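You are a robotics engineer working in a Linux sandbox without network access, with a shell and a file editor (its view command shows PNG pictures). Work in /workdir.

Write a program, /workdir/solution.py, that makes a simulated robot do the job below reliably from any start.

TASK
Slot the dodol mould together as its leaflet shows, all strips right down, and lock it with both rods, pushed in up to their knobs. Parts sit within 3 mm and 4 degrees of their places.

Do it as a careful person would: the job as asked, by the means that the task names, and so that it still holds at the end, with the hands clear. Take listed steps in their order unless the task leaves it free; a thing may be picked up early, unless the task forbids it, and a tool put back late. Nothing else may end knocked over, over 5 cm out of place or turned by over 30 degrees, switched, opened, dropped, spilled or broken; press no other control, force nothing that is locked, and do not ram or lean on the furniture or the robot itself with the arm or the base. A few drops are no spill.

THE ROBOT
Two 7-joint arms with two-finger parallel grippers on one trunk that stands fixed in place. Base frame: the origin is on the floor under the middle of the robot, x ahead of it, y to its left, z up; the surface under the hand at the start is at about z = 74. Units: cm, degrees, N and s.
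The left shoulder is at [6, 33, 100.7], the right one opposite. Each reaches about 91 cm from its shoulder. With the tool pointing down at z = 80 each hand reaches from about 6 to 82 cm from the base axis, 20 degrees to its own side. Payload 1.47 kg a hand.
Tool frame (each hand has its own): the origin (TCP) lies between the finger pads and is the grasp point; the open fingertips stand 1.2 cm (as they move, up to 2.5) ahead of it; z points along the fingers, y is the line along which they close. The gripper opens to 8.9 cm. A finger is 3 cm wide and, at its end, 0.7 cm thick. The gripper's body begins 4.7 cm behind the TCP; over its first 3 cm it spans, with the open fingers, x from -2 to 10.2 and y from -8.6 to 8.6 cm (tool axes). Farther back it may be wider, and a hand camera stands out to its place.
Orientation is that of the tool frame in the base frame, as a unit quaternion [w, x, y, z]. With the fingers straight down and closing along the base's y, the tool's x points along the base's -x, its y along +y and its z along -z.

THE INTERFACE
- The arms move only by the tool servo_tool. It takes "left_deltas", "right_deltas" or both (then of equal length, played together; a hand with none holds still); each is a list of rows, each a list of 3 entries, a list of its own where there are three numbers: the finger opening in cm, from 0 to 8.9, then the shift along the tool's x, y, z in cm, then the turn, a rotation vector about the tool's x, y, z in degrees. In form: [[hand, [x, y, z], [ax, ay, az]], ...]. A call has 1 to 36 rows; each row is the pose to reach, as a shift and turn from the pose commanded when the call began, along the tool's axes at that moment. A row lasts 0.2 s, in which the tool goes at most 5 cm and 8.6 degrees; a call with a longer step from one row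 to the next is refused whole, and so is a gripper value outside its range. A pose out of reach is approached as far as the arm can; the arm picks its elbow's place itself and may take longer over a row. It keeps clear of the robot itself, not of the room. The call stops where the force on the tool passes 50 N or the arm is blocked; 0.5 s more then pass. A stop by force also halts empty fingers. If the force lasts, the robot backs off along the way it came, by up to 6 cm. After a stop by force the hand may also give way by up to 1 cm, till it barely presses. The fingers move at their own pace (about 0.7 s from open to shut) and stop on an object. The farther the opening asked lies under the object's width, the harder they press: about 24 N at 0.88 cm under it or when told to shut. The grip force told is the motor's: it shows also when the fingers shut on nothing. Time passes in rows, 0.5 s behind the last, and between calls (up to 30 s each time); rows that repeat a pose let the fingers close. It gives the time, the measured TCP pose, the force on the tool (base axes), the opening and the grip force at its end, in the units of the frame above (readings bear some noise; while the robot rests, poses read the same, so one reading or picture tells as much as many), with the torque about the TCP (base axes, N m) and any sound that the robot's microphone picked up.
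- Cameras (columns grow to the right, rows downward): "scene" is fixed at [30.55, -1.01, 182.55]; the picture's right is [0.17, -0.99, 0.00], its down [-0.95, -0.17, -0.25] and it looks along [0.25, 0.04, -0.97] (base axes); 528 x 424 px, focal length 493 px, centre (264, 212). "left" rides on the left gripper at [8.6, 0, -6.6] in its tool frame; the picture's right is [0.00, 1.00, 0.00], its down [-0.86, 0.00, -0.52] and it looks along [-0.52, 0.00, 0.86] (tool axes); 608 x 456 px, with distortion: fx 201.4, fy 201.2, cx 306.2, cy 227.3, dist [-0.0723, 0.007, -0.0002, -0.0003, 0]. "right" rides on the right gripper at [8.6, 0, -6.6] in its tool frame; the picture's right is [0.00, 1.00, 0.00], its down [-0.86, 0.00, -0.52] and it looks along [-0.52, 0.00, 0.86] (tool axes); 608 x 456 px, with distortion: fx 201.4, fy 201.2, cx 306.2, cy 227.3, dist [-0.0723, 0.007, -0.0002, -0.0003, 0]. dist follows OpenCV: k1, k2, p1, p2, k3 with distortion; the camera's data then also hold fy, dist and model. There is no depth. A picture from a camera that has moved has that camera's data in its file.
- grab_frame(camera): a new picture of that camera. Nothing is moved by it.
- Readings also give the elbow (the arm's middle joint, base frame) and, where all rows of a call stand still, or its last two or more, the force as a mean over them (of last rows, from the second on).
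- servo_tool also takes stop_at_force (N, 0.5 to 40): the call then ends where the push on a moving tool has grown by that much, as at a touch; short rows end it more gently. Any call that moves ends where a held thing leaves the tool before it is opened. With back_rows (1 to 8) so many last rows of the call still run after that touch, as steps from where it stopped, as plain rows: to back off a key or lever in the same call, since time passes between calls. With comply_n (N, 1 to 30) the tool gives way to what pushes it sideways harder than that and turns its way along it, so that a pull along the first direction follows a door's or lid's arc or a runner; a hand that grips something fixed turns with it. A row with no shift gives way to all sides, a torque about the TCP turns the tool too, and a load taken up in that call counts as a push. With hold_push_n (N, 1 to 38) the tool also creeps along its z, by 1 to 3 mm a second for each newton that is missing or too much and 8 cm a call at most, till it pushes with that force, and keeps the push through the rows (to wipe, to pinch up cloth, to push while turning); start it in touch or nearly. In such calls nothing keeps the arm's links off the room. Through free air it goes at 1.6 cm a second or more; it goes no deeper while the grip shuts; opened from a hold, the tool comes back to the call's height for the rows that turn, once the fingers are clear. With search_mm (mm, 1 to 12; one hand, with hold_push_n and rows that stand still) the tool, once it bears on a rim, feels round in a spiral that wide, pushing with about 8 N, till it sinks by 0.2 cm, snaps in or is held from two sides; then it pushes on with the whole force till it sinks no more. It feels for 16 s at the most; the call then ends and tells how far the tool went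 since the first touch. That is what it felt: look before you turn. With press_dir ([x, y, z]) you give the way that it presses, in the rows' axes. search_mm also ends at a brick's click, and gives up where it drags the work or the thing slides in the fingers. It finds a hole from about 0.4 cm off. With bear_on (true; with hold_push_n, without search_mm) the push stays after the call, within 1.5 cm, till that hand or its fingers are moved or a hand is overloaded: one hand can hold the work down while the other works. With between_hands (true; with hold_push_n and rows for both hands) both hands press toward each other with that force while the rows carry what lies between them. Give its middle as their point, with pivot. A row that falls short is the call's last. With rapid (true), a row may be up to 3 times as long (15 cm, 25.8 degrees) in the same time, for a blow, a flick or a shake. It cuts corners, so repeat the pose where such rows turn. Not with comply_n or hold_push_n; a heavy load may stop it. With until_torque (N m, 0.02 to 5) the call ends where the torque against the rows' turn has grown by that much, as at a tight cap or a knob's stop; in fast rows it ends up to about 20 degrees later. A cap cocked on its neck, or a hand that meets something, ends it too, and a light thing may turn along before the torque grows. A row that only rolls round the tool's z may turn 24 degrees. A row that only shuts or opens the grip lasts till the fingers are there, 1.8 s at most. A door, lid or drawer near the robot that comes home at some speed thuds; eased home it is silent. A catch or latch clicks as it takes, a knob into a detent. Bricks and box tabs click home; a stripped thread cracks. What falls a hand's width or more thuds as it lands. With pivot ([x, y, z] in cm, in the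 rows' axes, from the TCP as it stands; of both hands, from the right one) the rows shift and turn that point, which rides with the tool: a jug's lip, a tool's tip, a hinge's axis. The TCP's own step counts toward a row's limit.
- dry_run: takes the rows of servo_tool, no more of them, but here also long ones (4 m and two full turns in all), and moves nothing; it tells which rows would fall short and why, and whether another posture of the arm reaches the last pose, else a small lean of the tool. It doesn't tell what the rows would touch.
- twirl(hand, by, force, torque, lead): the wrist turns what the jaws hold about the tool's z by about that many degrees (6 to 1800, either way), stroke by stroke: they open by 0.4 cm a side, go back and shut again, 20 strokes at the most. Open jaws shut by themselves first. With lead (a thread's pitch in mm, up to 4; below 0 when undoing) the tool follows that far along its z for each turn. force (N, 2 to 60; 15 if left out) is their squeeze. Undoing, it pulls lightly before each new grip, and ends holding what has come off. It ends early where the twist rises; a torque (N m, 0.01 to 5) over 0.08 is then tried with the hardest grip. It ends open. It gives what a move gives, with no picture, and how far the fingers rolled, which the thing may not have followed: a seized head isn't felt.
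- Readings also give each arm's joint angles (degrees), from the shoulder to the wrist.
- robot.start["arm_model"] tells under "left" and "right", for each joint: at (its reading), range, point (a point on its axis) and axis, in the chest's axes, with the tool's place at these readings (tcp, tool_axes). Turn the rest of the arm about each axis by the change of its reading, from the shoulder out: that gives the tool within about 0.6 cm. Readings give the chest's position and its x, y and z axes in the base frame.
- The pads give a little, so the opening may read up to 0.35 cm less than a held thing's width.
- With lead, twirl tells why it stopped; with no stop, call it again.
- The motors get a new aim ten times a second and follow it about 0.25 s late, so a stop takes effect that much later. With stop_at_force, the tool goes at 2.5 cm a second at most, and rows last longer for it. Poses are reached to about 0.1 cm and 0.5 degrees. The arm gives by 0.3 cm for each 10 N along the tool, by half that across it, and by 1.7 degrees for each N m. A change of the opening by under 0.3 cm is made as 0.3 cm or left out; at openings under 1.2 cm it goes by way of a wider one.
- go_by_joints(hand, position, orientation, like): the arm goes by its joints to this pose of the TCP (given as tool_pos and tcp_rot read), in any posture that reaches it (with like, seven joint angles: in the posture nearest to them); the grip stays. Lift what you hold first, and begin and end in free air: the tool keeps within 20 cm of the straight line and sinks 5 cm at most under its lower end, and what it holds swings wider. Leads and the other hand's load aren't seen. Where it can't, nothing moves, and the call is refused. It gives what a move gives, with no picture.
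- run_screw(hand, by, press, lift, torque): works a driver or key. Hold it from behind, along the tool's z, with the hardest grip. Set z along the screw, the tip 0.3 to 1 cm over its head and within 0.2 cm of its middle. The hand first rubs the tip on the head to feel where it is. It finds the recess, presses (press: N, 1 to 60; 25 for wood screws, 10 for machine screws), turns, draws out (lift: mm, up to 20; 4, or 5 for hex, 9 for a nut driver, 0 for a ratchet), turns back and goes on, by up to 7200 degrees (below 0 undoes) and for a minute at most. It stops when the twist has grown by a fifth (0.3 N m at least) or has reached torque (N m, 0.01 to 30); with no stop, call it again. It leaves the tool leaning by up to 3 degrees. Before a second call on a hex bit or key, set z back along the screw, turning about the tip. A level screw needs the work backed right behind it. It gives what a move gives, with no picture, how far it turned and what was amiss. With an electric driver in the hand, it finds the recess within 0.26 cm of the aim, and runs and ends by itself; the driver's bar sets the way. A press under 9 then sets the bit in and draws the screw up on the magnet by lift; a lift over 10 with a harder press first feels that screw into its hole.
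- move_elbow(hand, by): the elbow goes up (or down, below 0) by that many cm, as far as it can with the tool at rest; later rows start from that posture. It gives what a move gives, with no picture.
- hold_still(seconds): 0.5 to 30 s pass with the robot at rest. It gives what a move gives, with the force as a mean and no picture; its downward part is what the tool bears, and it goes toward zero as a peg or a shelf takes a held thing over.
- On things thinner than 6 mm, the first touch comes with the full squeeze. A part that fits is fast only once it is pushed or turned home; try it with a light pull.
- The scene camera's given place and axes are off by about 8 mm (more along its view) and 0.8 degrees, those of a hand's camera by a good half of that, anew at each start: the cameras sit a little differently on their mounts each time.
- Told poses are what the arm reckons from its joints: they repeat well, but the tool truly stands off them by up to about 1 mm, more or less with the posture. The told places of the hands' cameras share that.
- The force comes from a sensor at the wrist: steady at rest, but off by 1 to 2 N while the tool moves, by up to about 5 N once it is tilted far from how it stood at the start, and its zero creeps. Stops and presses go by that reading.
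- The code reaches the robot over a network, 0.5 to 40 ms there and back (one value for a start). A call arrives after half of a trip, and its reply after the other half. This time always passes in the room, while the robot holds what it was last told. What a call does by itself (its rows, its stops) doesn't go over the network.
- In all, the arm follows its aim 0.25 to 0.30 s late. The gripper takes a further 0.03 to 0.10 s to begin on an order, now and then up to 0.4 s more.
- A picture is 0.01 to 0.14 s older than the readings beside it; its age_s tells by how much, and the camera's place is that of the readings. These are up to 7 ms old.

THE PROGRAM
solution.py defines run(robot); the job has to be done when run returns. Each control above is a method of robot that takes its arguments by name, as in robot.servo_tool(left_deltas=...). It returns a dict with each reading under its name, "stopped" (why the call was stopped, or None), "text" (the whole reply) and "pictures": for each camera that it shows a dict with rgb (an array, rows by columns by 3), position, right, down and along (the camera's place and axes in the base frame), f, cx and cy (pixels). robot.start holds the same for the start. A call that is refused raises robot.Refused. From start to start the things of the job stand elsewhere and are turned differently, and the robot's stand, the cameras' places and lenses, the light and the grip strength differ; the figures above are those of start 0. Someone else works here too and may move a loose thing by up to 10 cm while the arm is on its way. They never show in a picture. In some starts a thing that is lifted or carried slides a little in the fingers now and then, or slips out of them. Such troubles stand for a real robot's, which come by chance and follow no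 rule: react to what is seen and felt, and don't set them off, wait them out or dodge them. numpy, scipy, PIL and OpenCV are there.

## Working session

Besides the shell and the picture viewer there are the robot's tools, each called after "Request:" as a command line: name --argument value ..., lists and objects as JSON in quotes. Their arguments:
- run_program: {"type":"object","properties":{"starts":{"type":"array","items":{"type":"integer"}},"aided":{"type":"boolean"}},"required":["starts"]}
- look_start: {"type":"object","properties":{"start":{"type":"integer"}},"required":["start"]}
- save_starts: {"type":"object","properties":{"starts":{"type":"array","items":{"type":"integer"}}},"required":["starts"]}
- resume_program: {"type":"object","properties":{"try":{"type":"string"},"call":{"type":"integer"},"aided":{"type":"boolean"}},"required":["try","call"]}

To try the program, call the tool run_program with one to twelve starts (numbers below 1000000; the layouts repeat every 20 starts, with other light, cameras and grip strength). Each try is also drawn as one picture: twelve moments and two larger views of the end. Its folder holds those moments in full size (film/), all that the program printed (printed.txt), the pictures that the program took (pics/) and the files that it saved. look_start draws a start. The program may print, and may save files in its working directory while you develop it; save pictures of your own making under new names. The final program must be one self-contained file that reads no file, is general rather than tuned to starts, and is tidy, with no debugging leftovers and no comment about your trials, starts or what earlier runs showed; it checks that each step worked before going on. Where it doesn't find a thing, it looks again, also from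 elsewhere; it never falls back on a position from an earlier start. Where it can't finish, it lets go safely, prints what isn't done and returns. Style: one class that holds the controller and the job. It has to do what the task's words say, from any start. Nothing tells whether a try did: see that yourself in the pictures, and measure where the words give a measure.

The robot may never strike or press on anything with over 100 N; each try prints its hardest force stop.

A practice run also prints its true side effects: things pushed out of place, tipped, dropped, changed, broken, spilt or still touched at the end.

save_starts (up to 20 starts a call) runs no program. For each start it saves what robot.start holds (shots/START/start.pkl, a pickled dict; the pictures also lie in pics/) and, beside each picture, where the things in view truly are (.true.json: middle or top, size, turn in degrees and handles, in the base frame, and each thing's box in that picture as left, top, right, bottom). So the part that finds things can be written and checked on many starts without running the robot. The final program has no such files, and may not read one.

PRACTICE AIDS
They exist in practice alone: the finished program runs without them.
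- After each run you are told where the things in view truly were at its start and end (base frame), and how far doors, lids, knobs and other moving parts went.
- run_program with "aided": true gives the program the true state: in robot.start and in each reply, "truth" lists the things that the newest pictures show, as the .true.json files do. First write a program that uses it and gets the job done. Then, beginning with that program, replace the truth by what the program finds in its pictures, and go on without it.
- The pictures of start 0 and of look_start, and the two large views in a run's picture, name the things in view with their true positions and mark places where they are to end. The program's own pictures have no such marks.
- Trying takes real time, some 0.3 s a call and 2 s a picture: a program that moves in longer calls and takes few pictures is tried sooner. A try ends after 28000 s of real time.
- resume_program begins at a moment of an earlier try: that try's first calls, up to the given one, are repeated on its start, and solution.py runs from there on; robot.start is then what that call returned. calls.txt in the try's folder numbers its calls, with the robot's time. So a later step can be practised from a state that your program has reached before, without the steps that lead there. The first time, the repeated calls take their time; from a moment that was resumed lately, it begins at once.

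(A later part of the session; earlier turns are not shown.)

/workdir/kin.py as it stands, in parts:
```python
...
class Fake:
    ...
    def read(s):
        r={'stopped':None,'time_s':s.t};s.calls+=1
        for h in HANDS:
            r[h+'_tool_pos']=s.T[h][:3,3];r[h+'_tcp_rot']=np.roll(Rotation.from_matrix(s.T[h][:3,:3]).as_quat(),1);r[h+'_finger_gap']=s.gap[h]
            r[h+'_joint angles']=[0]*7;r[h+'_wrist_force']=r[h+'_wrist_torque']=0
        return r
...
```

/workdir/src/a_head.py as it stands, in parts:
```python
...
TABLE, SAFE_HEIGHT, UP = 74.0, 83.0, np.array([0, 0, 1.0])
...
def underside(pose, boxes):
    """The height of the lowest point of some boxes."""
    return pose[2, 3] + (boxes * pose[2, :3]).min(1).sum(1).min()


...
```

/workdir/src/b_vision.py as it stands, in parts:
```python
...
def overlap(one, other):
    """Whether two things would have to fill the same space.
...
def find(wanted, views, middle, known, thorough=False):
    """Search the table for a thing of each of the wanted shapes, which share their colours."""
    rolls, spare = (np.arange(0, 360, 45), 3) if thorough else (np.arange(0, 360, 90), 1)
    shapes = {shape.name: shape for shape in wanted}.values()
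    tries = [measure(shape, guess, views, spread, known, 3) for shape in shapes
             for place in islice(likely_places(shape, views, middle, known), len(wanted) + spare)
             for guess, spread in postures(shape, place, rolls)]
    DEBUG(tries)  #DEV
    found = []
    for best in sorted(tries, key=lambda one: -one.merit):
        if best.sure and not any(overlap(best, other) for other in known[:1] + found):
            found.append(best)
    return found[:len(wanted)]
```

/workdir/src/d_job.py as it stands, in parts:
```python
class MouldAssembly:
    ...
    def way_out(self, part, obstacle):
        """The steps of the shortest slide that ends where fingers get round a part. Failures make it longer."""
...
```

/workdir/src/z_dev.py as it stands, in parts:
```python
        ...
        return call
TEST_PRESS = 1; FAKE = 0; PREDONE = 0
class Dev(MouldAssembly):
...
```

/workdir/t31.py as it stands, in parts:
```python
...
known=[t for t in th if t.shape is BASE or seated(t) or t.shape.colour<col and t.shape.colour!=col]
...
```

```bash
cd /workdir && sed -n 330,880p src/d_job.py
```

```text
        self.recover_base(views)
        self.loose = []
        for seat in self.seats:
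            if seat.pose is None:
                seat.pose = self.base.pose @ seat.seat
                if self.misfit(seat, views) is None:
                    seat.pose = None
        for colour in ("brown", "white", "yellow"):
            wanted = [seat.shape for seat in self.seats if seat.shape.colour == colour and seat.pose is None]
            self.loose += find(wanted, views, self.middle, self.things(), thorough=step > 0)
        for part in self.loose:
            part.pose = remeasure(part, views, self.things(but=part)).pose
        self.racks = self.racks or racks_under(self.loose)
        report(self, 'survey', self.things())  #DEV

    # ------------------------------------------------------------ choosing grips

    def obstacles(self, but=()):
        """The table, what stands behind the work and the things on it, as poses and boxes."""
        solids = [(thing.pose, thing.shape.boxes) for thing in without(self.things() + self.racks, *but)]
        return [slab(TABLE)] + solids + [(np.eye(4), self.keep_out)]

    def strays(self):
        """The loose parts that lie on the base."""
        over_base = np.array([span((-9, 9), (-POST_OUTER, POST_OUTER), (FLOOR, 30))])
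        return [part for part in self.loose if gap_to([part], self.base.pose, over_base) < 0]

    def hole_round(self, part):
        """The mouth of the post's hole through which a rod passes, or None."""
        if part.shape is LOCKING_ROD and part.pose[:3, 0] @ self.base.pose[:3, 1] > 0.9:
            for x in (-LONG_WALL_AT, LONG_WALL_AT):
                hole = carry(self.base.pose, (x, -POST_OUTER, HOLE_HEIGHT))
                if distance([hole], part.pose, part.shape.boxes) < 0.3:
                    return hole
        return None

    def candidates(self, shape):
        """The parts of a shape that are next in turn: those on the base, else those on which nothing lies."""
        parts = [part for part in self.loose if part.shape is shape]
        if not parts:
            raise Setback(f"no {shape.name} was found")
        free = [part for part in parts if min(gap_to(self.things(but=part), shift(z=up) @ part.pose, shape.boxes)
                                              for up in (1, 2, 3)) > -0.2]
        return [part for part in self.strays() if part.shape is shape] or free or parts

    def seatings(self, hand, seat, grips, widths, margin=0.15):
        """For each grip, the cost of seating the part with it, and the part's pose on the base."""
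        costs, poses = np.full(len(grips), np.inf), np.array([seat.seat] * len(grips))
        useful = np.flatnonzero((seat.shape is not LOCKING_ROD) | (grips[:, 0, 3] < KNOB - ROD / 2))
        turned = alike(seat.shape)[:, None] @ grips[useful]
        home, solids = self.base.pose @ seat.seat, self.obstacles(but=self.strays())
        strains = strain(hand, home @ turned, home @ way_in(seat.shape) @ turned)
        for k, best, cost in zip(useful, strains.argmin(0), strains.min(0)):
            poses[k] = seat.seat @ alike(seat.shape)[best]
            part = self.base.pose @ poses[k]
            if np.isfinite(cost) and fits(part @ grips[k], widths[k], LEAVING, [(part, seat.shape.boxes)] + solids, margin):
                costs[k] = cost
        return costs, poses

    def meetings(self, giver, shape, grip, width, costs):
        """The grips with which the other hand can take a part over: their cost, number and the part's pose."""
        ways, taker, back = shape.ways, OTHER[giver], shift(z=-8)
        poses = meeting_places(self.middle, (0, 5, -5)[self.failures // 2 % 3])
        strains = strain(giver, poses @ grip, poses @ grip @ back, 65)
        poses, strains = poses[np.isfinite(strains)], strains[np.isfinite(strains)]
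        giving = hand_boxes(width + PASSING)
        for k in cheapest(costs):
            other, taking = ways.grips[k], hand_boxes(ways.widths[k] + PASSING)
            pairs = (grip, other), (grip @ back, other), (grip, other @ back)
            if all(clearance(mine, giving, theirs, taking).min() > 1.3 for mine, theirs in pairs):
                both = strains + strain(taker, poses @ other, poses @ other @ back, 65)
                for n in cheapest(both)[:10]:
                    if all(arms_gap(giver, [(poses[n] @ mine, giving)], [(poses[n] @ theirs, taking)]) > 1
                           for mine, theirs in pairs):
                        yield costs[k] + both[n], k, poses[n]
                        break

    def handover_plan(self, giver, shape, grip, width, seating, count):
        """The first of so many handovers that end with a grip that seats the part, or None."""
        ways, taker = shape.ways, OTHER[giver]
        if np.isinf(seating[taker if count == 1 else giver]).all():
            return None
        meetings = self.meetings(giver, shape, grip, width, seating[taker] if count == 1 else ways.costs)
        for _, k, pose in sorted(islice(meetings, 40 if count == 1 else 12)):
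            if count == 1 or self.handover_plan(taker, shape, ways.grips[k], ways.widths[k], seating, 1):
                return k, pose
        return None

    def seating_costs(self, seat):
        ways = seat.shape.ways
        return {hand: ways.costs + self.seatings(hand, seat, ways.grips, ways.widths)[0] for hand in HANDS}

    def pick_plan(self, seat, seating):
        """The part, hand, grip and slack that fill a seat with the fewest handovers.

        A rod that hangs in a post is taken by its knob. Any other part may lie on something unseen.
        """
        ways, choices = seat.shape.ways, list(product(self.candidates(seat.shape), HANDS))
        tools = np.array([part.pose @ ways.grips for part, _ in choices])
        costs = np.array([strain(hand, some, shift(z=7) @ some) for (_, hand), some in zip(choices, tools)])
        threaded = [self.hole_round(part) is not None for part, _ in choices]
        costs[np.ix_(threaded, ways.widths != 2 * KNOB_RADIUS)] = np.inf
        for spot in self.tried:
            costs += 0.6 * (np.linalg.norm(tools[..., :3, 3] - spot, axis=-1) < 1.2)

        def picks(costs, slack):
            for choice, k in cheapest_pairs(costs):
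                part, hand = choices[choice]
                bed = TABLE if threaded[choice] else underside(part.pose, part.shape.boxes) - 0.25
                solids = [slab(bed)] + self.obstacles()
                if all(fits(tools[choice, k] @ shift(z=-back), ways.widths[k], slack, solids) for back in (0, 2)):
                    yield part, hand, k, slack

        for slack in (TAKING, LEAVING):
            for plan in picks(costs + [seating[hand] for _, hand in choices], slack):
                return plan
            for barred, count in product((None, *HANDS), (1, 2)):
                bars = [[np.inf if hand == barred else 0] for _, hand in choices]
                for part, hand, k, _ in islice(picks(costs + ways.costs + bars, slack), 25):
                    if self.handover_plan(hand, seat.shape, ways.grips[k], ways.widths[k], seating, count):
                        return part, hand, k, slack
        grippable = any(picks(costs, LEAVING))
        if self.base.pose[0, 3] > FAR_OFF and (grippable or self.failures > 5):
            self.draw_base()
        for (part, _), in_post in zip(choices, threaded):
            if not in_post and (abs(part.pose[2, 1]) > 0.7 or not grippable):
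                self.drag(part)
        raise Setback(f"no {seat.shape.name} can be gripped where it lies")

    # ------------------------------------------------------------ taking parts

    def relocate(self, part, views):
        found = remeasure(part, views, self.things(but=part))
        log('   relocate', part.shape.name, found.count, '%.2f %.2f' % (found.share, found.coloured), untwist(inv(part.pose) @ found.pose))  #DEV
        if not found.likely:
            raise Setback(f"a {part.shape.name} is not where it was")
        part.pose = found.pose

    def sight(self, hand, views):
        load, tool = self.held[hand], self.tool(hand)
        found = measure_held(load.shape, tool, load.place, views, self.things())
        log('   sight', found.count, '%.2f %.2f' % (found.share, found.coloured), untwist(inv(tool @ load.place) @ found.pose))  #DEV
        if not found.likely:
            raise Setback(f"the {load.shape.name} is not seen in the fingers")
        load.place = inv(tool) @ found.pose

    def reach_round(self, hand, part, k, slack, views, deeper=0.0):
        """Bring open fingers round a part, and deeper if nothing stops them. Tells how far short they stay."""
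        grip, width = part.shape.ways.grips[k], part.shape.ways.widths[k]
        self.opening[hand] = width + slack
        self.go(hand, part.pose @ grip @ shift(z=-5))
        touched = self.feel(hand, part.pose @ grip @ shift(z=deeper), 5)
        self.relocate(part, views + [self.snap(hand)])
        miss = untwist(inv(self.tool(hand)) @ part.pose @ grip)
        log('   grip miss', miss, touched, self.tool(hand)[:3, 3])  #DEV
        if abs(miss[0]) > 1 or abs(miss[1]) > slack / 2:
            raise Setback(f"the fingers did not get round the {part.shape.name}")
        lift = 0.08 + FINGERTIP - fingertip(width + slack) if touched or deeper else 0
        self.go(hand, self.aim[hand] @ twist(miss * [0, 1, 0, 0, 0, 1]) @ shift(z=-lift))
        return miss[2]

    def grip(self, hand, part, k, slack):
        """Shut the fingers that stand round a part."""
        grip, width = part.shape.ways.grips[k], part.shape.ways.widths[k]
        place = twist(untwist(inv(self.tool(hand)) @ part.pose @ grip) * [1, 0, 1, 0, 1, 0]) @ inv(grip)
        self.set_fingers(hand, 0)
        log('   shut', self.gap(hand), self.reading[hand + '_wrist_force'], self.reading[hand + '_wrist_torque'])  #DEV
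        if not max(width - 0.45, 0.12) < self.gap(hand) < width + 0.2:
            self.set_fingers(hand, width + slack)
            raise Setback(f"the fingers did not close on the {part.shape.name}")
        self.held[hand] = Record(shape=part.shape, place=place, width=width, gap=self.gap(hand), next_poses=[])

    def bearing_finger(self, hand):
        """Press lightly on what stopped the open fingers. Tells the side on which it lies."""
        start, before = self.aim[hand], self.reading[hand + "_wrist_torque"]
        self.play(hand, [start @ shift(z=0.6)] * 3)
        lever = np.cross(-start[:3, 2], np.subtract(self.reading[hand + "_wrist_torque"], before))
        log('   bearing', lever, self.reading[hand + '_wrist_force'])  #DEV
        self.go(hand, start @ shift(z=-6))
        return start[:3, 1] * np.sign(lever @ start[:3, 1])

    def touch(self, part, spot, way, force, beyond, onward=((0, 0, 0),)):
        """Push on a spot of a part with shut fingertips, up to a force or a distance. Tells which hand did.

        The hand is held so that it has room for the onward shifts as well.
        """
        turns = np.array([pointing(heading, lean) for heading in range(0, 360, 15) for lean in (0, 15, 30, 40)])
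        tools = shift(*spot - 5 * way) @ turns @ shift(z=-FINGERTIP)
        awry = 5 * (1 + tools[:, 2, 2]) + np.abs(tools[:, :3, 1] @ part.pose[:3, 0])
        costs = np.array([strain(hand, tools, shift(*5 * way + onward[-1]) @ tools) + awry for hand in HANDS])
        for side, k in cheapest_pairs(costs):
            hand, tool, gap = HANDS[side], tools[k], 0
            for _ in range(4):
                gap += gap_to([part], shift(*gap * way) @ tool, hand_boxes(0)[:4])
            if all(fits(shift(*(gap - 0.4) * way + step) @ tool, 0, 0, self.obstacles(but=[part])) for step in onward):
                log('TOUCH', hand, untwist(tool), gap)  #DEV
                self.opening[hand] = 0
                self.travel(hand, tool)
                self.feel(hand, shift(*(gap + beyond) * way) @ tool, force)
                return hand
        raise Setback(f"no hand gets at the {part.shape.name}")

    def way_out(self, part, obstacle):
        """The steps of the shortest slide that ends where fingers get round a part. Failures make it longer."""
        ways, body = part.shape.ways, hull(part.shape.boxes)
        bed = underside(part.pose, body)
        near = [([other], min(gap_to([other], part.pose, body), 0) - 0.15) for other in self.things(but=part) + self.racks]
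        tools = shift(z=bed - underside(levelled(part.pose), body)) @ levelled(part.pose) @ ways.grips
        solids = [slab(bed - 0.25)] + self.obstacles(but=[part])
        usable = [k for k in np.flatnonzero(tools[:, 2, 2] < -0.98) if fits(tools[k], ways.widths[k], 0, solids[:2])]
        options = slides(part, obstacle, max(1, self.failures - 2), self.middle[0])
        for steps in options:
            if all(gap_to(other, shift(*step) @ part.pose, body) > least for step in steps[::-1] for other, least in near):
                there = shift(*steps[-1]) @ tools[usable]
                reached = np.maximum(*(comfort(hand, there) for hand in HANDS)) > 0
                if any(fits(tool, width, TAKING, solids, 0.05)
                       for tool, width in zip(there[reached], ways.widths[usable][reached])):
                    return steps
        return options[2 * self.failures]

    def drag(self, part, obstacle=(0, 0, 0)):
        """Drag a part by its top to where it can be gripped."""
        steps = self.way_out(part, obstacle)
        log('DRAG', part.shape.name, part.pose[:3, 3], steps[-1])  #DEV
        hand = self.touch(part, part.pose[:3, 3], -UP, 3, 0.8, steps)
        start = self.aim[hand]
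        self.play(hand, [start] * 2 + [shift(*step) @ start for step in steps], hold_push_n=5)
        self.go(hand, shift(z=4) @ self.aim[hand])
        raise Setback(f"a {part.shape.name} had to be drawn into the open")

    def draw_base(self):
        """Draw the base nearer by its front posts, one after the other."""
        post = Record(name="base", boxes=np.array([span((-1.09, 1.09), (-0.7, 0.7), (-1, 1))]))
        for y, stroke in ((12.7, 3), (-12.6, 2.6)):
            pose = self.base.pose @ shift(-LONG_WALL_AT, y, HOLE_HEIGHT)
            hand = self.touch(Record(shape=post, pose=pose), pose[:3, 3], -pose[:3, 0], 20, stroke)
            self.go(hand, shift(*pose[:3, 0]) @ self.aim[hand])
            self.travel(hand, self.rest(hand))
        raise Setback("the base had to be drawn within reach")

    def release(self, hand, slack):
        """Let a part go, and draw the hand back from it."""
        load, self.held[hand] = self.held[hand], None
        self.set_fingers(hand, load.width + slack)
        self.go(hand, self.aim[hand] @ shift(z=-6))

    def unthread(self, hand):
        """If a hand holds a rod that is in a post's hole, bring it in line with the hole and draw it out."""
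        load, axis = self.held[hand], self.base.pose[:3, 1]
        rod = Record(shape=load.shape, pose=self.tool(hand) @ load.place)
        hole = self.hole_round(rod)
        if hole is not None:
< truncated lines 253-259 >
...       raise Setback("a rod is stuck in its post")

    def lift(self, hand, idle_force):
        """Lift a gripped part a little. If something holds it back, put it back and let it go."""
        self.unthread(hand)
        start = self.aim[hand]
        self.go(hand, shift(z=3) @ start)
        log('   lifted', self.gap(hand), self.reading[hand + '_wrist_force'], idle_force)  #DEV
        if np.linalg.norm(np.subtract(self.reading[hand + "_wrist_force"], idle_force)) > 4:
            name = self.held[hand].shape.name
            self.feel(hand, start, 15)
            self.release(hand, LEAVING)
            raise Setback(f"a {name} is caught on something")

    def pick(self, part, hand, k, slack):
        """Take a part up. Round a rod's shaft or a flat strip the fingers go down till they touch."""
        grip, width = part.shape.ways.grips[k], part.shape.ways.widths[k]
        log('PICK', part.shape.name, part.pose[:3, 3], hand, untwist(grip), slack)  #DEV
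        self.opening[hand] = WIDE_OPEN
        if self.winding(hand) > 65:
            self.unwind(hand)
        self.travel(hand, shift(z=4) @ part.pose @ grip @ shift(z=-5))
        views, idle_force = [self.snap(hand)], self.reading[hand + "_wrist_force"]
        self.relocate(part, views)
        self.tried.append((part.pose @ grip)[:3, 3])
        short = self.reach_round(hand, part, k, slack, views, 0.7 if width in (STRIP_HEIGHT, 2 * ROD_RADIUS) else 0)
        if width == STRIP_HEIGHT and short > 0:
            self.drag(part, self.bearing_finger(hand))
        if short > 0.6:
            raise Setback(f"the fingers did not get down round the {part.shape.name}")
        self.grip(hand, part, k, slack)
        self.loose = without(self.loose, part)
        self.lift(hand, idle_force)

    def lay_down(self, hand):
        """Put a held part down in the freest place beside the base, and let it go."""
        load = self.held[hand]
        spot = max((self.middle + [-3, SIDE[hand] * aside, 0] for aside in range(20, 47, 2)), key=lambda spot: min(
            6, *(distance(patch(shift(*spot), 12, 1, 2), thing.pose, thing.shape.boxes) for thing in self.things())))
        tools = np.array([pointing(heading, lean) for heading in range(0, 360, 15) for lean in range(0, 50, 6)])
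        parts = tools @ load.place
        tools[:, :3, 3] = spot + 10 * UP - parts[:, :3, 3]
        costs = strain(hand, tools, shift(z=-9) @ tools) + np.abs(parts[:, :3, 0]) @ [0, 3, 20]
        log('LAY DOWN', hand, costs.min())  #DEV
        self.travel(hand, tools[costs.argmin()] if np.isfinite(costs.min()) else self.rest(hand))
        self.feel(hand, shift(z=TABLE - 0.3 - self.lowest(hand, self.aim[hand])) @ self.aim[hand], 4)
        self.release(hand, TAKING)

    def hand_over(self, giver, k, pose):
        taker, load = OTHER[giver], self.held[giver]
        grip = load.shape.ways.grips[k]
        log('HANDOVER', giver, untwist(pose), untwist(grip))  #DEV
        self.travel(giver, pose @ inv(load.place))
        points = carry(pose, np.linspace(*ends(load.shape), 8))
        views = [self.watch(taker, points, self.aim[giver][:3, 1])] if load.shape is LOCKING_ROD else []
        self.opening[taker] = load.shape.ways.widths[k] + PASSING
        self.travel(taker, pose @ grip @ shift(z=-8))
        views += [self.snap(taker), self.snap(giver)]
        self.sight(giver, views)
        part = Record(shape=load.shape, pose=self.tool(giver) @ load.place)
        if self.reach_round(taker, part, k, PASSING, views) > 0.6:
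            raise Setback(f"the {taker} hand did not get round the {load.shape.name}")
        self.grip(taker, part, k, PASSING)
        self.release(giver, PASSING)
        log('   handed', self.gap(taker), self.reading[taker + '_wrist_force'], self.reading[taker + '_wrist_torque'])  #DEV

    def fetch(self, seat):
        """Get a part into a grip that can seat it. Tells the hand, and the part's pose on the base."""
        seating = self.seating_costs(seat)
        if not any(self.held.values()):
            self.pick(*self.pick_plan(seat, seating))
        for _ in range(4):
            hand = "left" if self.held["left"] else "right"
            grip, width = inv(self.held[hand].place), self.held[hand].width
            costs, poses = self.seatings(hand, seat, grip[None], [width], 0)
            if np.isfinite(costs[0]):
                return hand, poses[0]
            plan = (self.handover_plan(hand, seat.shape, grip, width, seating, 1)
                    or self.handover_plan(hand, seat.shape, grip, width, seating, 2))
            if not plan:
                break
            self.hand_over(hand, *plan)
        raise Setback(f"no grip was found that seats the {seat.shape.name}")

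    # ------------------------------------------------------------ seating parts

    def survey_work(self, hand, views):
        """Measure the base and the part that a hand holds over it."""
        load = self.held[hand]
        self.follow_base(views, [Record(shape=load.shape, pose=self.tool(hand) @ load.place)])
        self.sight(hand, views)

    def line_up(self, hand, target, look, point=(0, 0, 0)):
        """Bring the held part to a pose over the base, by what `look` shows, and one of its points exactly."""
        load = self.held[hand]
        for _ in range(4):
            if self.feel(hand, self.base.pose @ target @ inv(load.place), 8):
                raise Setback(f"the {load.shape.name} met something on its way")
            self.survey_work(hand, look())
            goal, part = self.base.pose @ target, self.tool(hand) @ load.place
            miss = untwist(inv(goal) @ part)
            log('   line up', miss)  #DEV
            if np.abs(miss[:3]).max() < 0.35 and np.abs(miss[4:]).max() < 0.45 and abs(miss[3]) < 1.2:
                break
        self.nudge(hand, self.tool(hand)[:3, 3] + carry(goal, point) - carry(part, point))

    def slot_in(self, hand, home):
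        """Lower a strip into its slots."""
        other, load, pose = OTHER[hand], self.held[hand], self.base.pose @ home
        drop = 0.5 + (COMB_TOP - FLOOR if load.shape.length == LONG else STRIP_HEIGHT)
        self.travel(hand, pose @ way_in(load.shape) @ inv(load.place))
        load.next_poses = [pose @ inv(load.place)]
        points = carry(pose, list(product(np.linspace(*ends(load.shape)[:, 0], 7), [0], (0, 3.5, 7))))
        self.survey_work(hand, [self.watch(other, points, pose[:3, 1]), self.snap(hand)])
        for force in (10, 14, 20):
            self.line_up(hand, home @ shift(z=drop), lambda: [self.snap(other), self.snap(hand)])
            over = self.aim[hand]
            self.feel(hand, shift(z=-drop - 0.2) @ over, force)
            height = (inv(self.base.pose @ home) @ self.tool(hand) @ load.place)[2, 3]
            log('   lowered %.2f' % height, self.reading[hand + '_wrist_force'], self.reading[hand + '_wrist_torque'])  #DEV
            if height < 0.3:
                return
            self.go(hand, over)
        raise Setback(f"the {load.shape.name} does not go down")

    def push_in(self, hand, home):
        """Thread a rod through both its posts, up to its knob."""
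        other, load = OTHER[hand], self.held[hand]

        def look():
            rod = self.tool(hand) @ load.place
            points = carry(rod, list(product(np.linspace(-6, ROD / 2 + 3, 8), [0], (0, -3))))
            sides = [np.cross(rod[:3, 0], UP), UP][::1 if self.aim[other][2, 3] < TABLE + 14 else -1]
            return [self.watch(other, points, across) for across in sides] + [self.snap(hand)]

        def depth():
            return (inv(self.base.pose @ home) @ self.tool(hand) @ load.place)[0, 3]

        def advance(goal):
            """Where the tip meets a post instead of its hole, swing it a little and try again."""
            back, way = self.aim[hand], shift(*(self.tool(hand) @ load.place)[:3, 0] * (goal - depth()))
            for up, aside in ((0, 0), (0.57, 0), (-0.57, 0), (0, 0.57), (0, -0.57)):
                self.go(hand, back @ turn(y=up, z=aside))
                self.feel(hand, way @ back @ turn(y=up, z=aside), 5.5)
                log('   advanced', up, '%.2f' % (goal - depth()), self.reading[hand + '_wrist_force'], self.reading[hand + '_wrist_torque'])  #DEV
                if depth() > goal - 1:
                    return
            raise Setback("the rod does not go in")

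        start = home @ way_in(LOCKING_ROD)
        self.travel(hand, shift(z=3) @ self.base.pose @ start @ inv(load.place))
        load.next_poses = [self.base.pose @ start @ inv(load.place)]
        self.survey_work(hand, look())
        self.line_up(hand, start, look, (ROD / 2, 0, 0))
        load.next_poses = []
        self.travel(other, self.rest(other))
        advance(-2)
        load.next_poses = [self.base.pose @ home @ inv(load.place)]
        self.line_up(hand, home @ shift(x=-2), look)
        for beyond in np.arange(0.45, 3, 0.45):
            advance(beyond)
            if depth() < beyond - 0.2:
                return
        raise Setback("the rod's knob did not meet its post")

    def misfit(self, seat, views):
        """How far each end of a seated part lies from its place, in the part's own frame."""
        spread = [0.5, 0.1, 0.1, 0.01, 0.3, 0.3] if seat.shape is LOCKING_ROD else [0.2, 0.15, 0.4, 1.5, 2, 0.6]
        found = measure(seat.shape, seat.pose, views, spread, self.things(but=seat))
        off = carry(inv(seat.pose) @ found.pose, ends(seat.shape)) - ends(seat.shape)
        log('   misfit', found.count, '%.2f %.2f' % (found.share, found.coloured), off.ravel())  #DEV
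        there = found.likely and (found.share > 0.42 or found.coloured > 0.75)
        return off if there and (np.abs(off) < (0.8, 0.35, 1.5)).all() else None

    def is_home(self, seat, off):
        return off is not None and (-off[0, 0] if seat.shape is LOCKING_ROD else off[:, 2].max()) < HOME

    def press(self, seat, off):
        """Press a strip down where it stands high, or a rod in by its knob."""
        part = Record(shape=seat.shape, pose=seat.pose @ shift(*off.mean(0)))
        if seat.shape is LOCKING_ROD:
            way = seat.pose[:3, 0]
            hand = self.touch(part, carry(part.pose, [-ROD / 2, 0, -0.7]), way, 5, 0.4 - off[0, 0])
        else:
            along, way = np.diff(off[:, 2])[0] / (off[:, 2].max() + 0.1) * (seat.shape.length / 2 - 4), -UP
            hand = self.touch(part, carry(part.pose, [along, 0, STRIP_HEIGHT / 2]), way, 15, 2 + off[:, 2].max())
        self.go(hand, shift(*-4 * way) @ self.aim[hand])

    def inspect(self, seat):
        """Pictures of a seat, from its side and from above."""
        points = carry(seat.pose, list(product(np.linspace(*ends(seat.shape)[:, 0], 7), [0], (-1, 1))))
        return [self.watch(hand, points, across) for hand, across in zip(HANDS, (seat.pose[:3, 1], UP))]

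    def settle(self, seat, views=None):
        """Make sure that a part is right home in its seat."""
        for attempt in range(4):
            views = self.inspect(seat) if attempt or not views else views
            self.follow_base(views)
            off = self.misfit(seat, views)
            if self.is_home(seat, off):
                seat.done = True
                return
            if off is not None and attempt:
                self.press(seat, off)
        seat.pose = None
        raise Setback(f"a {seat.shape.name} is not right in its seat")

    def install(self, seat):
        """Fetch a part, put it into its seat and let it go."""
        hand, home = self.fetch(seat)
        (self.push_in if seat.shape is LOCKING_ROD else self.slot_in)(hand, home)
        seat.pose = self.base.pose @ seat.seat
        self.release(hand, LEAVING)
        self.opening[hand] = WIDE_OPEN
        self.go(hand, shift(z=3) @ self.aim[hand])
        self.settle(seat, [self.snap(OTHER[hand]), self.snap(hand)])

    def review(self):
        """Look at the finished mould from all round. The rods and short strips hold the long ones down."""
        outline = carry(self.base.pose, list(product((-8, 8), (-14, 14), [5])))
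        views = [self.look(hand, outline, self.base.pose[:3, 3] + np.multiply(eye, [1, SIDE[hand], 1]))
                 for hand in HANDS for eye in ((-14, 4, 20), (-2, 15, 22))]
        self.follow_base(views)
        for seat in self.seats:
            if seat.shape.length != LONG and not self.is_home(seat, self.misfit(seat, views)):
                seat.done = False
                self.settle(seat)

    # ------------------------------------------------------------ the job

    def withdraw(self, lay_down):
        """Draw the hands back from the work, and if so told, lay down what they hold."""
        for hand in sorted(HANDS, key=lambda hand: bool(self.held[hand])):
            if self.held[hand]:
                self.held[hand].next_poses = []
                self.unthread(hand)
                if lay_down:
                    self.lay_down(hand)
            else:
                self.play(hand, glide(self.aim[hand], self.aim[hand] @ shift(z=-4)))
            self.travel(hand, self.rest(hand))

    def take_stock(self, step):
        """Find out how things stand. Each step looks from other places."""
        if not self.plate:
            self.find_base()
        free = [hand for hand in HANDS if not self.held[hand]]
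        if len(free) == 1:
            self.recover_base(self.overlook(free[0], ((8, 3), (0, -7)), step))
        else:
            self.survey(step)

    def assemble(self):
        """Fill the seats in their order. After a setback, draw back, look again and go on."""
        for step in range(MOST_SETBACKS):
            try:
                if step:
                    self.withdraw(lay_down=self.failures >= 3)
                else:
                    for hand in HANDS:
                        self.swing(hand, self.rest(hand))
                self.take_stock(step)
                for seat in self.seats:
                    if not seat.done:
                        (self.install if seat.pose is None else self.settle)(seat)
                        self.failures, self.tried = 0, []
                return self.review()
            except self.troubles as setback:
                log('SETBACK', setback)  #DEV
                print("Setback:", setback)
                self.failures += 1
                if self.failures == PATIENCE:
                    break

    def run(self):
        self.assemble()
        for _ in range(3):
            try:
                self.withdraw(lay_down=True)
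                break
            except self.troubles as setback:
                log('SETBACK', setback)  #DEV
                print("Setback:", setback)
        missing = [seat.shape.name for seat in self.seats if not seat.done]
        log('RESULT', missing)  #DEV
        print("Not in place: " + ", ".join(missing) if missing else "The mould is slotted together and locked.")


def run(robot):
    MouldAssembly(robot).run()
```

```bash
cd /workdir && python3 - <<'E'
import re
p='src/b_vision.py'; s=open(p).read()
s=s.replace("""        if best.sure and not any(overlap(best, other) for other in known[:1] + found):
            found.append(best)""","""        on_top = underside(best.pose, best.shape.boxes) > TABLE - 1
        if best.sure and on_top and not any(overlap(best, other) for other in known[:1] + found):
            found.append(best)""")
open(p,'w').write(s)
p='src/d_job.py'; s=open(p).read()
s=s.replace("max(1, self.failures - 2), self.middle[0])","max(1, self.failures - 1), self.middle[0])")
s=s.replace("""        \"\"\"Drag a part by its top to where it can be gripped.\"\"\"
        steps = self.way_out(part, obstacle)
""","""        \"\"\"Drag a part by its top to where it can be gripped. It lags a little behind the fingers.\"\"\"
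        steps = self.way_out(part, obstacle)
        steps = steps * (1 + 0.3 / np.linalg.norm(steps[-1]))
""")
open(p,'w').write(s)
E
sed -i 's/^TEST_PRESS = 1/TEST_PRESS = 0/' src/z_dev.py && ./build.sh && cat t31.py && time python3 t31.py 030_start71 573.4 white 1; sed -n 578,592p src/d_job.py
```

```text
1866 solution.py
# t31.py RUN TIME colour [thorough]: redo a survey's search
from off import *
import off
V=views(sys.argv[1]);idx=[i for i,v in enumerate(V.L) if v['time']<=float(sys.argv[2])+.1];vs=[V[i] for i in idx[-8:]]
th=V[idx[-1]+1].things if idx[-1]+1<len(V) else V[idx[-1]].things;B=th[0].pose;col=sys.argv[3];thor=len(sys.argv)>4
seated=lambda t:any(s.shape is t.shape and np.abs(B@s.seat-t.pose).max()<.01 for s in seats())
known=[t for t in th if t.shape is BASE or seated(t) or t.shape.colour<col and t.shape.colour!=col]
wanted=[s.shape for s in seats() if s.shape.colour==col and not any(np.abs(B@s.seat-t.pose).max()<.01 for t in known)]
def dbg(tries):
    n=1 if col=='yellow' else 8 if thor else 4
    for k in range(0,len(tries),n):
        t=max(tries[k:k+n],key=lambda t:(t.sure,t.merit));print(t.shape.name,t.pose[:3,3],'%.0f'%bearing(t.pose[:,0]),'tilt %.0f'%np.degrees(np.arccos(t.pose[2,2])),t.count,'%.2f %.2f %.1f'%(t.share,t.coloured,t.merit),t.sure,'under %.1f'%underside(t.pose,t.shape.boxes))
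off.DEBUG=dbg;F=find(wanted,vs,V[8].things[0].pose[:3,3],known,thor);print([(f.shape.name,f.pose[:3,3].round(1)) for f in F])
short divider [ 46.89 -22.64  77.  ] 12 tilt 0 341 0.67 1.00 6.3 True under 75.3
short divider [ 45.   -13.65  76.98] 12 tilt 1 384 0.64 1.00 5.6 True under 75.3
short divider [ 48.7  -31.64  77.01] 12 tilt 0 296 0.69 1.00 6.6 True under 75.3
short divider [37.01 73.42 76.6 ] 11 tilt 41 188 0.15 0.98 1.0 False under 73.5
short divider [17.18 37.2  81.1 ] 83 tilt 42 92 0.21 0.77 0.4 False under 79.4
short divider [34.55 55.34 72.8 ] -180 tilt 53 262 0.41 0.97 5.9 True under 71.6
[('short divider', array([ 48.7, -31.6,  77. ])), ('short divider', array([ 46.9, -22.6,  77. ])), ('short divider', array([ 45. , -13.6,  77. ]))]
        """If a hand holds a rod that is in a post's hole, bring it in line with the hole and draw it out."""
        load, axis = self.held[hand], self.base.pose[:3, 1]
        rod = Record(shape=load.shape, pose=self.tool(hand) @ load.place)
        hole = self.hole_round(rod)
        if hole is not None:
            in_line = shift(*hole) @ turn(*np.degrees(np.cross(rod.pose[:3, 0], axis))) @ shift(*-hole) @ self.aim[hand]
            inside = ROD / 2 - carry(inv(rod.pose), hole)[0]
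            log('UNTHREAD', inside, untwist(inv(self.aim[hand]) @ in_line))  #DEV
            self.go(hand, in_line)
            if self.feel(hand, shift(*-axis * (inside + 1.5)) @ in_line, 5.5):
                self.release(hand, LEAVING)
                raise Setback("a rod is stuck in its post")

    def lift(self, hand, idle_force):
        """Lift a gripped part a little. If something holds it back, put it back and let it go."""
real	0m8.849s
user	0m14.085s
sys	0m0.340s
```

```bash
cd /workdir && cat kin.py | head -80; nproc; cat sum.sh
```

```text
# kinematic dry run of the whole job on the true layouts; args: starts (>=20: base displaced at random)
import os
os.environ['OMP_NUM_THREADS']=os.environ['OPENBLAS_NUM_THREADS']='1'
from off import *
import json
exec(open('src/d_job.py').read())
keep=report=log
class Refused(Exception):pass
class Fake:
    Refused=Refused
    def __init__(s,S):
        s.start=S;s.T={h:toolof(S,h) for h in HANDS};s.gap=dict.fromkeys(HANDS,8.9);s.t=0;s.width=dict.fromkeys(HANDS,0);s.reach=0;s.calls=0
    def read(s):
        r={'stopped':None,'time_s':s.t};s.calls+=1
        for h in HANDS:
            r[h+'_tool_pos']=s.T[h][:3,3];r[h+'_tcp_rot']=np.roll(Rotation.from_matrix(s.T[h][:3,:3]).as_quat(),1);r[h+'_finger_gap']=s.gap[h]
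            r[h+'_joint angles']=[0]*7;r[h+'_wrist_force']=r[h+'_wrist_torque']=0
        return r
    def servo_tool(s,**k):
        for h in HANDS:
            if h+'_deltas' in k:
                T0=prev=s.T[h];assert len(k[h+'_deltas'])<=36
                for g,a,b in k[h+'_deltas']:
                    T=T0@twist(np.r_[a,b]);d=untwist(inv(prev)@T);assert np.linalg.norm(d[:3])<=5 and np.linalg.norm(d[3:])<=8.6,d
                    prev=T;s.t+=.2;p=posture(h,T)
                    if p.reach>64.7 or p.bend<3 or abs(p.roll)>172 or p.reach<20: s.odd.add('%s %s%s%s'%(s.job.tag,'R%.0f'%p.reach if not 20<p.reach<64.7 else '','B' if p.bend<3 else '','roll' if abs(p.roll)>172 else ''))
                s.T[h]=T;s.gap[h]=max(g,s.width[h]) if g==0 else g;s.t+=.5
        return s.read()
    def go_by_joints(s,hand,position,orientation,like):
        s.T[hand]=toolof({'a_tool_pos':position,'a_tcp_rot':orientation},'a');return s.read()
class J(MouldAssembly):
    tag=''
    def snap(s,h):return None
    def feel(s,hand,goal,force):
        r=super().feel(hand,goal,force)
        if force==5.5:
            d=(inv(s.base.pose)@s.tool(hand)@s.held[hand].place)[1,3]-(ROD/2-KNOB-POST_OUTER)
            if d>0: s.robot.T[hand]=shift(*-d*s.base.pose[:3,1])@s.robot.T[hand];s.reading=s.robot.read();s.aim[hand]=s.tool(hand)
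        return r
    def relocate(s,p,v):pass
    def sight(s,h,v):pass
    def follow_base(s,v,t=()):pass
    def recover_base(s,v):pass
    def misfit(s,seat,v):return np.zeros((2,3))
    def find_base(s):
        s.base=Record(shape=BASE,pose=None);s.move_base(s.true_base);s.plate={1:1}
        middle=s.base.pose[:3,3];outline = carry(s.base.pose, list(product((-8, 8), (-12, 12), [4])))
        for hand in HANDS:
            outward = bearing(middle - SHOULDER[hand])
            for roll, lean, eye in ((-70, 15, (-3, 6, 24)), (0, 30, (-6, 0, 22)), (70, 15, (0, -3, 24))):
                s.look(hand, outline, middle + np.multiply(eye, [1, SIDE[hand], 1]),pointing(outward + SIDE[hand] * roll, lean))
    def survey(s,step):
        for hand in HANDS: s.overlook(hand, ((8, 3), (22, -7), (35, 3), (49, -5)), step)
        if not step: s.loose=s.true_loose;s.move_base(s.later_base);s.racks=racks_under(s.first_loose or s.loose)
    def grip(s,hand,part,k,slack):
        w=part.shape.ways;s.robot.width[hand]=w.widths[k]
        s.out.append(('>' if slack==PASSING else ' ')+'%s(%.0f,%.0f)'%(hand[0].upper(),w.grips[k][0,3],np.degrees(np.arcsin(abs(w.grips[k][0,2])))))
        if slack==PASSING: s.out.append('[%.0f,%.0f]'%tuple(np.degrees(np.arccos(min(1,-s.aim[h][2,2]))) for h in (OTHER[hand],hand)))
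        super().grip(hand,part,k,slack)
    def drag(s,part,o=(0,0,0)):
        t0=time.time();m=s.way_out(part,o)[-1];s.out.append(' DRAG%s %.0fs'%(m[:2].round(1),time.time()-t0));bed=underside(part.pose,part.shape.boxes)
        try:super().drag(part,o)
        except Setback as e:
            if 'drawn' in str(e):part.pose=levelled(shift(*m)@part.pose);part.pose=shift(z=max(bed,74)-underside(part.pose,part.shape.boxes))@part.pose
            raise
    def draw_base(s):
        s.out.append(' DRAW');B=s.base.pose
        try:super().draw_base()
        except Setback as e:
            if 'drawn' in str(e): s.move_base(B@shift(-2.2))
            raise
    def install(s,seat):
        s.tag='s%d'%[x is seat for x in s.seats].index(True);super().install(seat)
        if os.environ.get('MORE'):
            s.inspect(seat);s.press(seat,np.array([[-.5,0,.3],[-.5,0,0]]))
def state(a):
    run,t=a.split(':');V=views(run);i=max(i for i,v in enumerate(V.L) if v['time']<=float(t)+.1)
    return int(run.split('start')[1])%20,V[min(i+1,len(V)-1)].things,V[8].things[0].pose,next(v.things[1:] for v in (V[k] for k in range(12,40)) if len(v.things)>1)
def synth(st):
    rng=np.random.default_rng(st);U=rng.uniform
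2
#!/bin/sh
# short digest of runs: ./sum.sh 018
for d in /workdir/runs/$1*; do echo "== $d"; grep -E 'SETB|DRAG|TOUCH|LAY|RESULT|bearing' $d/log.txt | cut -c1-130 | head -${2:-12}; echo "lowered: $(grep lowered $d/log.txt | awk '{printf "%s ",$3}') adv: $(grep advanced $d/log.txt | awk '{printf "%s ",$4}') $(tail -1 $d/log.txt)"; done
```

```bash
cd /workdir && sed -n 80,130p kin.py && time python3 kin.py $(seq 1200 1219) 2>&1 | cut -c1-210
```

```text
    rng=np.random.default_rng(st);U=rng.uniform
    bx,by=U(47,71),U(-9,15);B=shift(bx,by,74)@turn(z=U(-9,9));th=[Record(shape=BASE,pose=B)]
    RB=shift(bx+U(-7,1.5),by+U(29.5,31.5),74)@turn(z=U(-5,5));SB=shift(bx+U(-5,1.5),by-U(29,31),74)@turn(z=U(-9,11))
    for y,s in zip((10.5,6,1.5,-2.5),rng.permutation(4)): th.append(Record(shape=(LONG_WALL,LONG_DIVIDER)[s%2],pose=RB@shift(0,y,2.9)))
    for y in (-6.8,-10.5): th.append(Record(shape=LOCKING_ROD,pose=RB@shift(0,y,1.6)))
    for k,y in enumerate((9.2,4.6,0,-4.6,-9.2)): th.append(Record(shape=(SHORT_DIVIDER,SHORT_WALL)[k%2],pose=SB@shift(0,y,2.9)))
    boards=[(RB,np.array([span((-15,15),(-12.5,12.5),(0,2))])),(SB,np.array([span((-11,11),(-12.5,12.5),(0,2))])),(B,hull(BASE.boxes))]
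    for t in th:
        if t.shape in() or t.shape.colour=='brown' and rng.random()<.45:
            for _ in range(3000):
                flat=rng.random()<.5;c=t.pose[:2,3]+rng.uniform(-17,17,2)
                P=shift(*c,74.5 if flat else 75.7)@turn(z=rng.choice([0,90,180,270])+rng.normal()*15)@turn(x=90*flat)
                e=carry(P,ends(t.shape))
                if 0.05<min(clearance(P,hull(t.shape.boxes),*b)[0] for b in boards)<3 and e[:,0].min()>bx-20 and e[:,0].max()<bx+12 and gap_to(without(th,t),P,t.shape.boxes)>.3: t.pose=P;t.pose0=untwist(P).round();break
    return th
def one(st):
    given=first=None
    if isinstance(st,str): L,given,B0,first=state(st);st=L
    L=st%20
    S=pickle.load(open(f'shots/{L}/start.pkl','rb'));T={}
    for f in glob.glob(f'shots/{L}/pics/*.true.json'):
        d=json.load(open(f));d=d['things'] if isinstance(d,dict) else d
        for t in d:
            if t['name'] in NM:T[tuple(t['centre'])]=t
    th=[thing(t) for t in T.values()]
    if st>=1000: th=synth(st)
    R=Fake(S);j=R.job=J(R);j.first_loose=first;j.out=[];R.odd=set();B=[t for t in th if t.shape is BASE][0].pose
    if B[0,0]<0:B=B@turn(z=180)
    j.true_base=j.later_base=B;j.true_loose=[t for t in th if t.shape.colour]
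    if 20<=st<1000:
        rng=np.random.default_rng(st);j.later_base=shift(rng.uniform(-8,4) if st<100 else rng.uniform(3,8),rng.uniform(-4,4))@B@turn(z=rng.uniform(-10,10))
    if given:
        j.true_base=B0;j.later_base=B=given[0].pose;j.true_loose=[]
        for t in given[1:]:
            m=[s for s in j.seats if s.shape is t.shape and np.abs(B@s.seat-t.pose).max()<.01]
            if m:m[0].pose=t.pose;m[0].done=True
            else:j.true_loose.append(t)
    j.out.append('gap%.1f'%min(clearance(j.later_base,BASE.boxes,t.pose,t.shape.boxes).min() for t in j.true_loose))
    msgs=[]
    global print
    P=print;print=lambda *a:msgs.append(j.tag+' '+' '.join(map(str,a)));t0=time.time()
    try:j.run()
    finally:print=P
    return '%d %s %.0f cpu%.0f t%.0f calls%d n%d %s\n     %s %s'%(st,j.base.pose[:2,3].round(),bearing(j.base.pose[:,0]),time.time()-t0,R.t,R.calls,len(th),''.join(j.out)+(str([(t.shape.name,t.pose0) for t in th if hasattr(t,'pose0')]) if any('Not in' in m for m in msgs) else ''),[m for m in dict.fromkeys(msgs) if 'locked' not in m],sorted(R.odd)[:8])
if __name__=='__main__':
    from multiprocessing import Pool
    with Pool(os.cpu_count()) as p:
        for r in p.imap(one,[a if ':' in a else int(a) for a in sys.argv[1:]]):print(r,flush=True)
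1200 [61. -7.] 3 cpu18 t599 calls253 n12 gap4.4 R(-0,24) L(-0,0)>R(-7,0)[30,60] L(0,15) L(0,0) R(0,0) R(0,0) R(0,0) R(0,0) R(0,0) L(4,0)>R(-14,12)[0,12] L(4,0)>R(-14,12)[0,12]
     [] []
1201 [58. -4.] -4 cpu17 t566 calls244 n12 gap4.9 R(0,0) L(0,0) L(0,0) L(0,0) R(0,0) R(0,0) R(0,0) R(0,0) R(0,0) L(4,0)>R(-14,12)[0,12] L(4,0)>R(-14,12)[0,12]
     [] []
1202 [48. -1.] -8 cpu18 t580 calls251 n12 gap0.9 L(-0,0) R(5,0) L(0,0) L(0,0) L(0,0) R(0,0) L(0,0) R(0,0) R(0,0) L(4,0)>R(-14,12)[0,12] L(4,0)>R(-14,12)[0,12]
     [] []
1203 [48.  5.] 0 cpu18 t560 calls242 n12 gap5.1 L(0,0) L(0,0) L(0,0) L(0,0) R(0,0) R(-0,0) R(0,0) R(0,0) R(0,0) L(4,0)>R(-14,12)[0,12] L(4,0)>R(-14,12)[0,12]
     [] []
1204 [63. -5.] 6 cpu15 t616 calls256 n12 gap5.0 L(0,15) L(0,0) L(0,15) L(0,0) R(-0,0) R(-5,0)>L(5,12)[30,61] R(0,0) R(0,0) R(0,0) L(4,0)>R(-14,12)[0,12] L(4,0)>R(-14,12)[0,12]
     [] []
1205 [66. -6.] 5 cpu14 t583 calls241 n12 gap5.1 L(-3,24) L(0,0) L(0,15) L(0,15) R(0,0) R(0,0) R(0,0) R(0,0) R(0,0) L(4,0)>R(-14,12)[0,12] L(4,0)>R(-14,12)[0,12]
     [] []
1206 [51. 12.] 2 cpu17 t592 calls251 n12 gap4.2 L(0,0) L(0,0) L(0,0) L(0,0) L(0,0) R(0,0) L(0,0) R(0,0) R(0,0) L(4,0)>R(-14,12)[0,12] L(0,0)>R(-15,36)[0,36]
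     [] []
1207 [51.  2.] 5 cpu17 t600 calls258 n12 gap4.2 L(0,0) L(0,0) L(0,0) L(0,0) R(0,0) L(2,0)>R(-5,0)[30,60] R(0,0) R(0,0) R(0,0) L(4,0)>R(-14,12)[0,12] L(4,0)>R(-14,12)[0,12]
     [] []
1208 [59.  9.] 8 cpu15 t574 calls244 n12 gap4.3 L(0,0) L(0,0) L(0,0) L(0,0) L(-0,0) R(0,0) L(0,0) R(0,0) R(0,0) L(4,0)>R(-14,12)[0,12] L(4,0)>R(-14,12)[0,12]
     [] []
1209 [54. -4.] 8 cpu16 t610 calls257 n12 gap3.7 L(0,0) L(0,0) L(0,0) L(0,0) R(0,0) R(-0,0)>L(-5,15)[30,61] R(0,0) R(0,0) R(0,0) L(4,0)>R(-14,12)[0,12] L(4,0)>R(-14,12)[0,12]
     [] []
1210 [55. -1.] 1 cpu15 t576 calls245 n12 gap4.7 L(0,0) L(-0,0) L(0,0) L(0,0) R(-0,0) R(0,0) R(0,0) R(0,0) R(0,0) L(4,0)>R(-14,12)[0,12] L(2,0)>R(-15,24)[0,24]
     [] []
1211 [58. 12.] -7 cpu15 t661 calls274 n12 gap1.2 L(-0,0) L(-0,0)>R(-7,0)[60,30] L(0,0) L(0,0) L(-0,15) L(-5,0)>R(5,0)[60,30] L(0,0) R(0,15) R(0,0) L(4,0)>R(-14,12)[0,12] L(4,0)>R(-14,12)[0,12]
     [] []
1212 [54.  9.] -5 cpu18 t607 calls257 n12 gap5.7 L(0,0) L(0,0) L(0,0) L(0,0) L(0,0) R(0,0)>L(-5,15)[60,33] L(0,0) R(0,0) R(0,0) L(4,0)>R(-14,12)[0,12] L(4,0)>R(-14,12)[0,12]
     [] []
1213 [61. -6.] 3 cpu18 t574 calls244 n12 gap4.8 R(-0,0) L(-0,0) L(0,15) L(0,0) R(0,0) R(0,0) R(0,0) R(0,0) R(0,0) L(4,0)>R(-14,12)[0,12] L(4,0)>R(-14,12)[0,12]
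     [] []
1214 [68. 11.] -2 cpu16 t626 calls261 n12 gap5.2 DRAW L(-0,12) L(0,0) L(0,0) L(0,0) L(-1,24) R(0,0) L(-5,12) R(-5,12) R(-0,12) L(4,0)>R(-14,12)[0,12] L(4,0)>R(-14,12)[0,12]
     ['s0 Setback: the base had to be drawn within reach'] []
1215 [48.  0.] -6 cpu23 t569 calls245 n12 gap4.0 L(0,15) L(0,15) L(0,15) L(0,15) R(0,0) R(0,0) R(0,0) R(0,0) R(0,0) L(4,0)>R(-14,12)[0,12] L(10,0)>R(-14,0)[0,0]
     [] []
1216 [49. 11.] 5 cpu22 t623 calls266 n12 gap6.0 L(0,0) L(0,15) L(0,0) L(0,0) R(0,0)>L(5,15)[60,33] L(2,0)>R(-5,0)[45,45] L(0,0) R(0,0) R(0,0) L(4,0)>R(-14,12)[0,12] L(4,0)>R(-14,12)[0,12]
     [] []
1217 [59.  5.] -5 cpu19 t578 calls246 n12 gap4.5 L(0,0) R(0,0) L(0,0) L(0,0) L(0,0) R(-0,0) R(0,0) R(0,0) R(0,0) L(4,0)>R(-14,12)[0,12] L(4,0)>R(-14,12)[0,12]
     [] []
1218 [59. -1.] 1 cpu21 t573 calls243 n12 gap5.0 L(0,15) L(-0,0) L(0,0) L(0,0) R(0,0) R(0,0) R(0,0) R(0,0) R(0,0) L(4,0)>R(-14,12)[0,12] L(4,0)>R(-14,12)[0,12]
     [] []
1219 [62.  2.] 0 cpu21 t571 calls239 n12 gap4.2 L(0,15) L(0,0) L(0,0) L(0,0) R(-5,0) R(0,0) R(0,0) R(0,0) R(0,0) L(4,0)>R(-14,12)[0,12] L(4,0)>R(-14,12)[0,12]
     [] []
real	3m0.179s
user	5m39.889s
sys	0m2.901s
```

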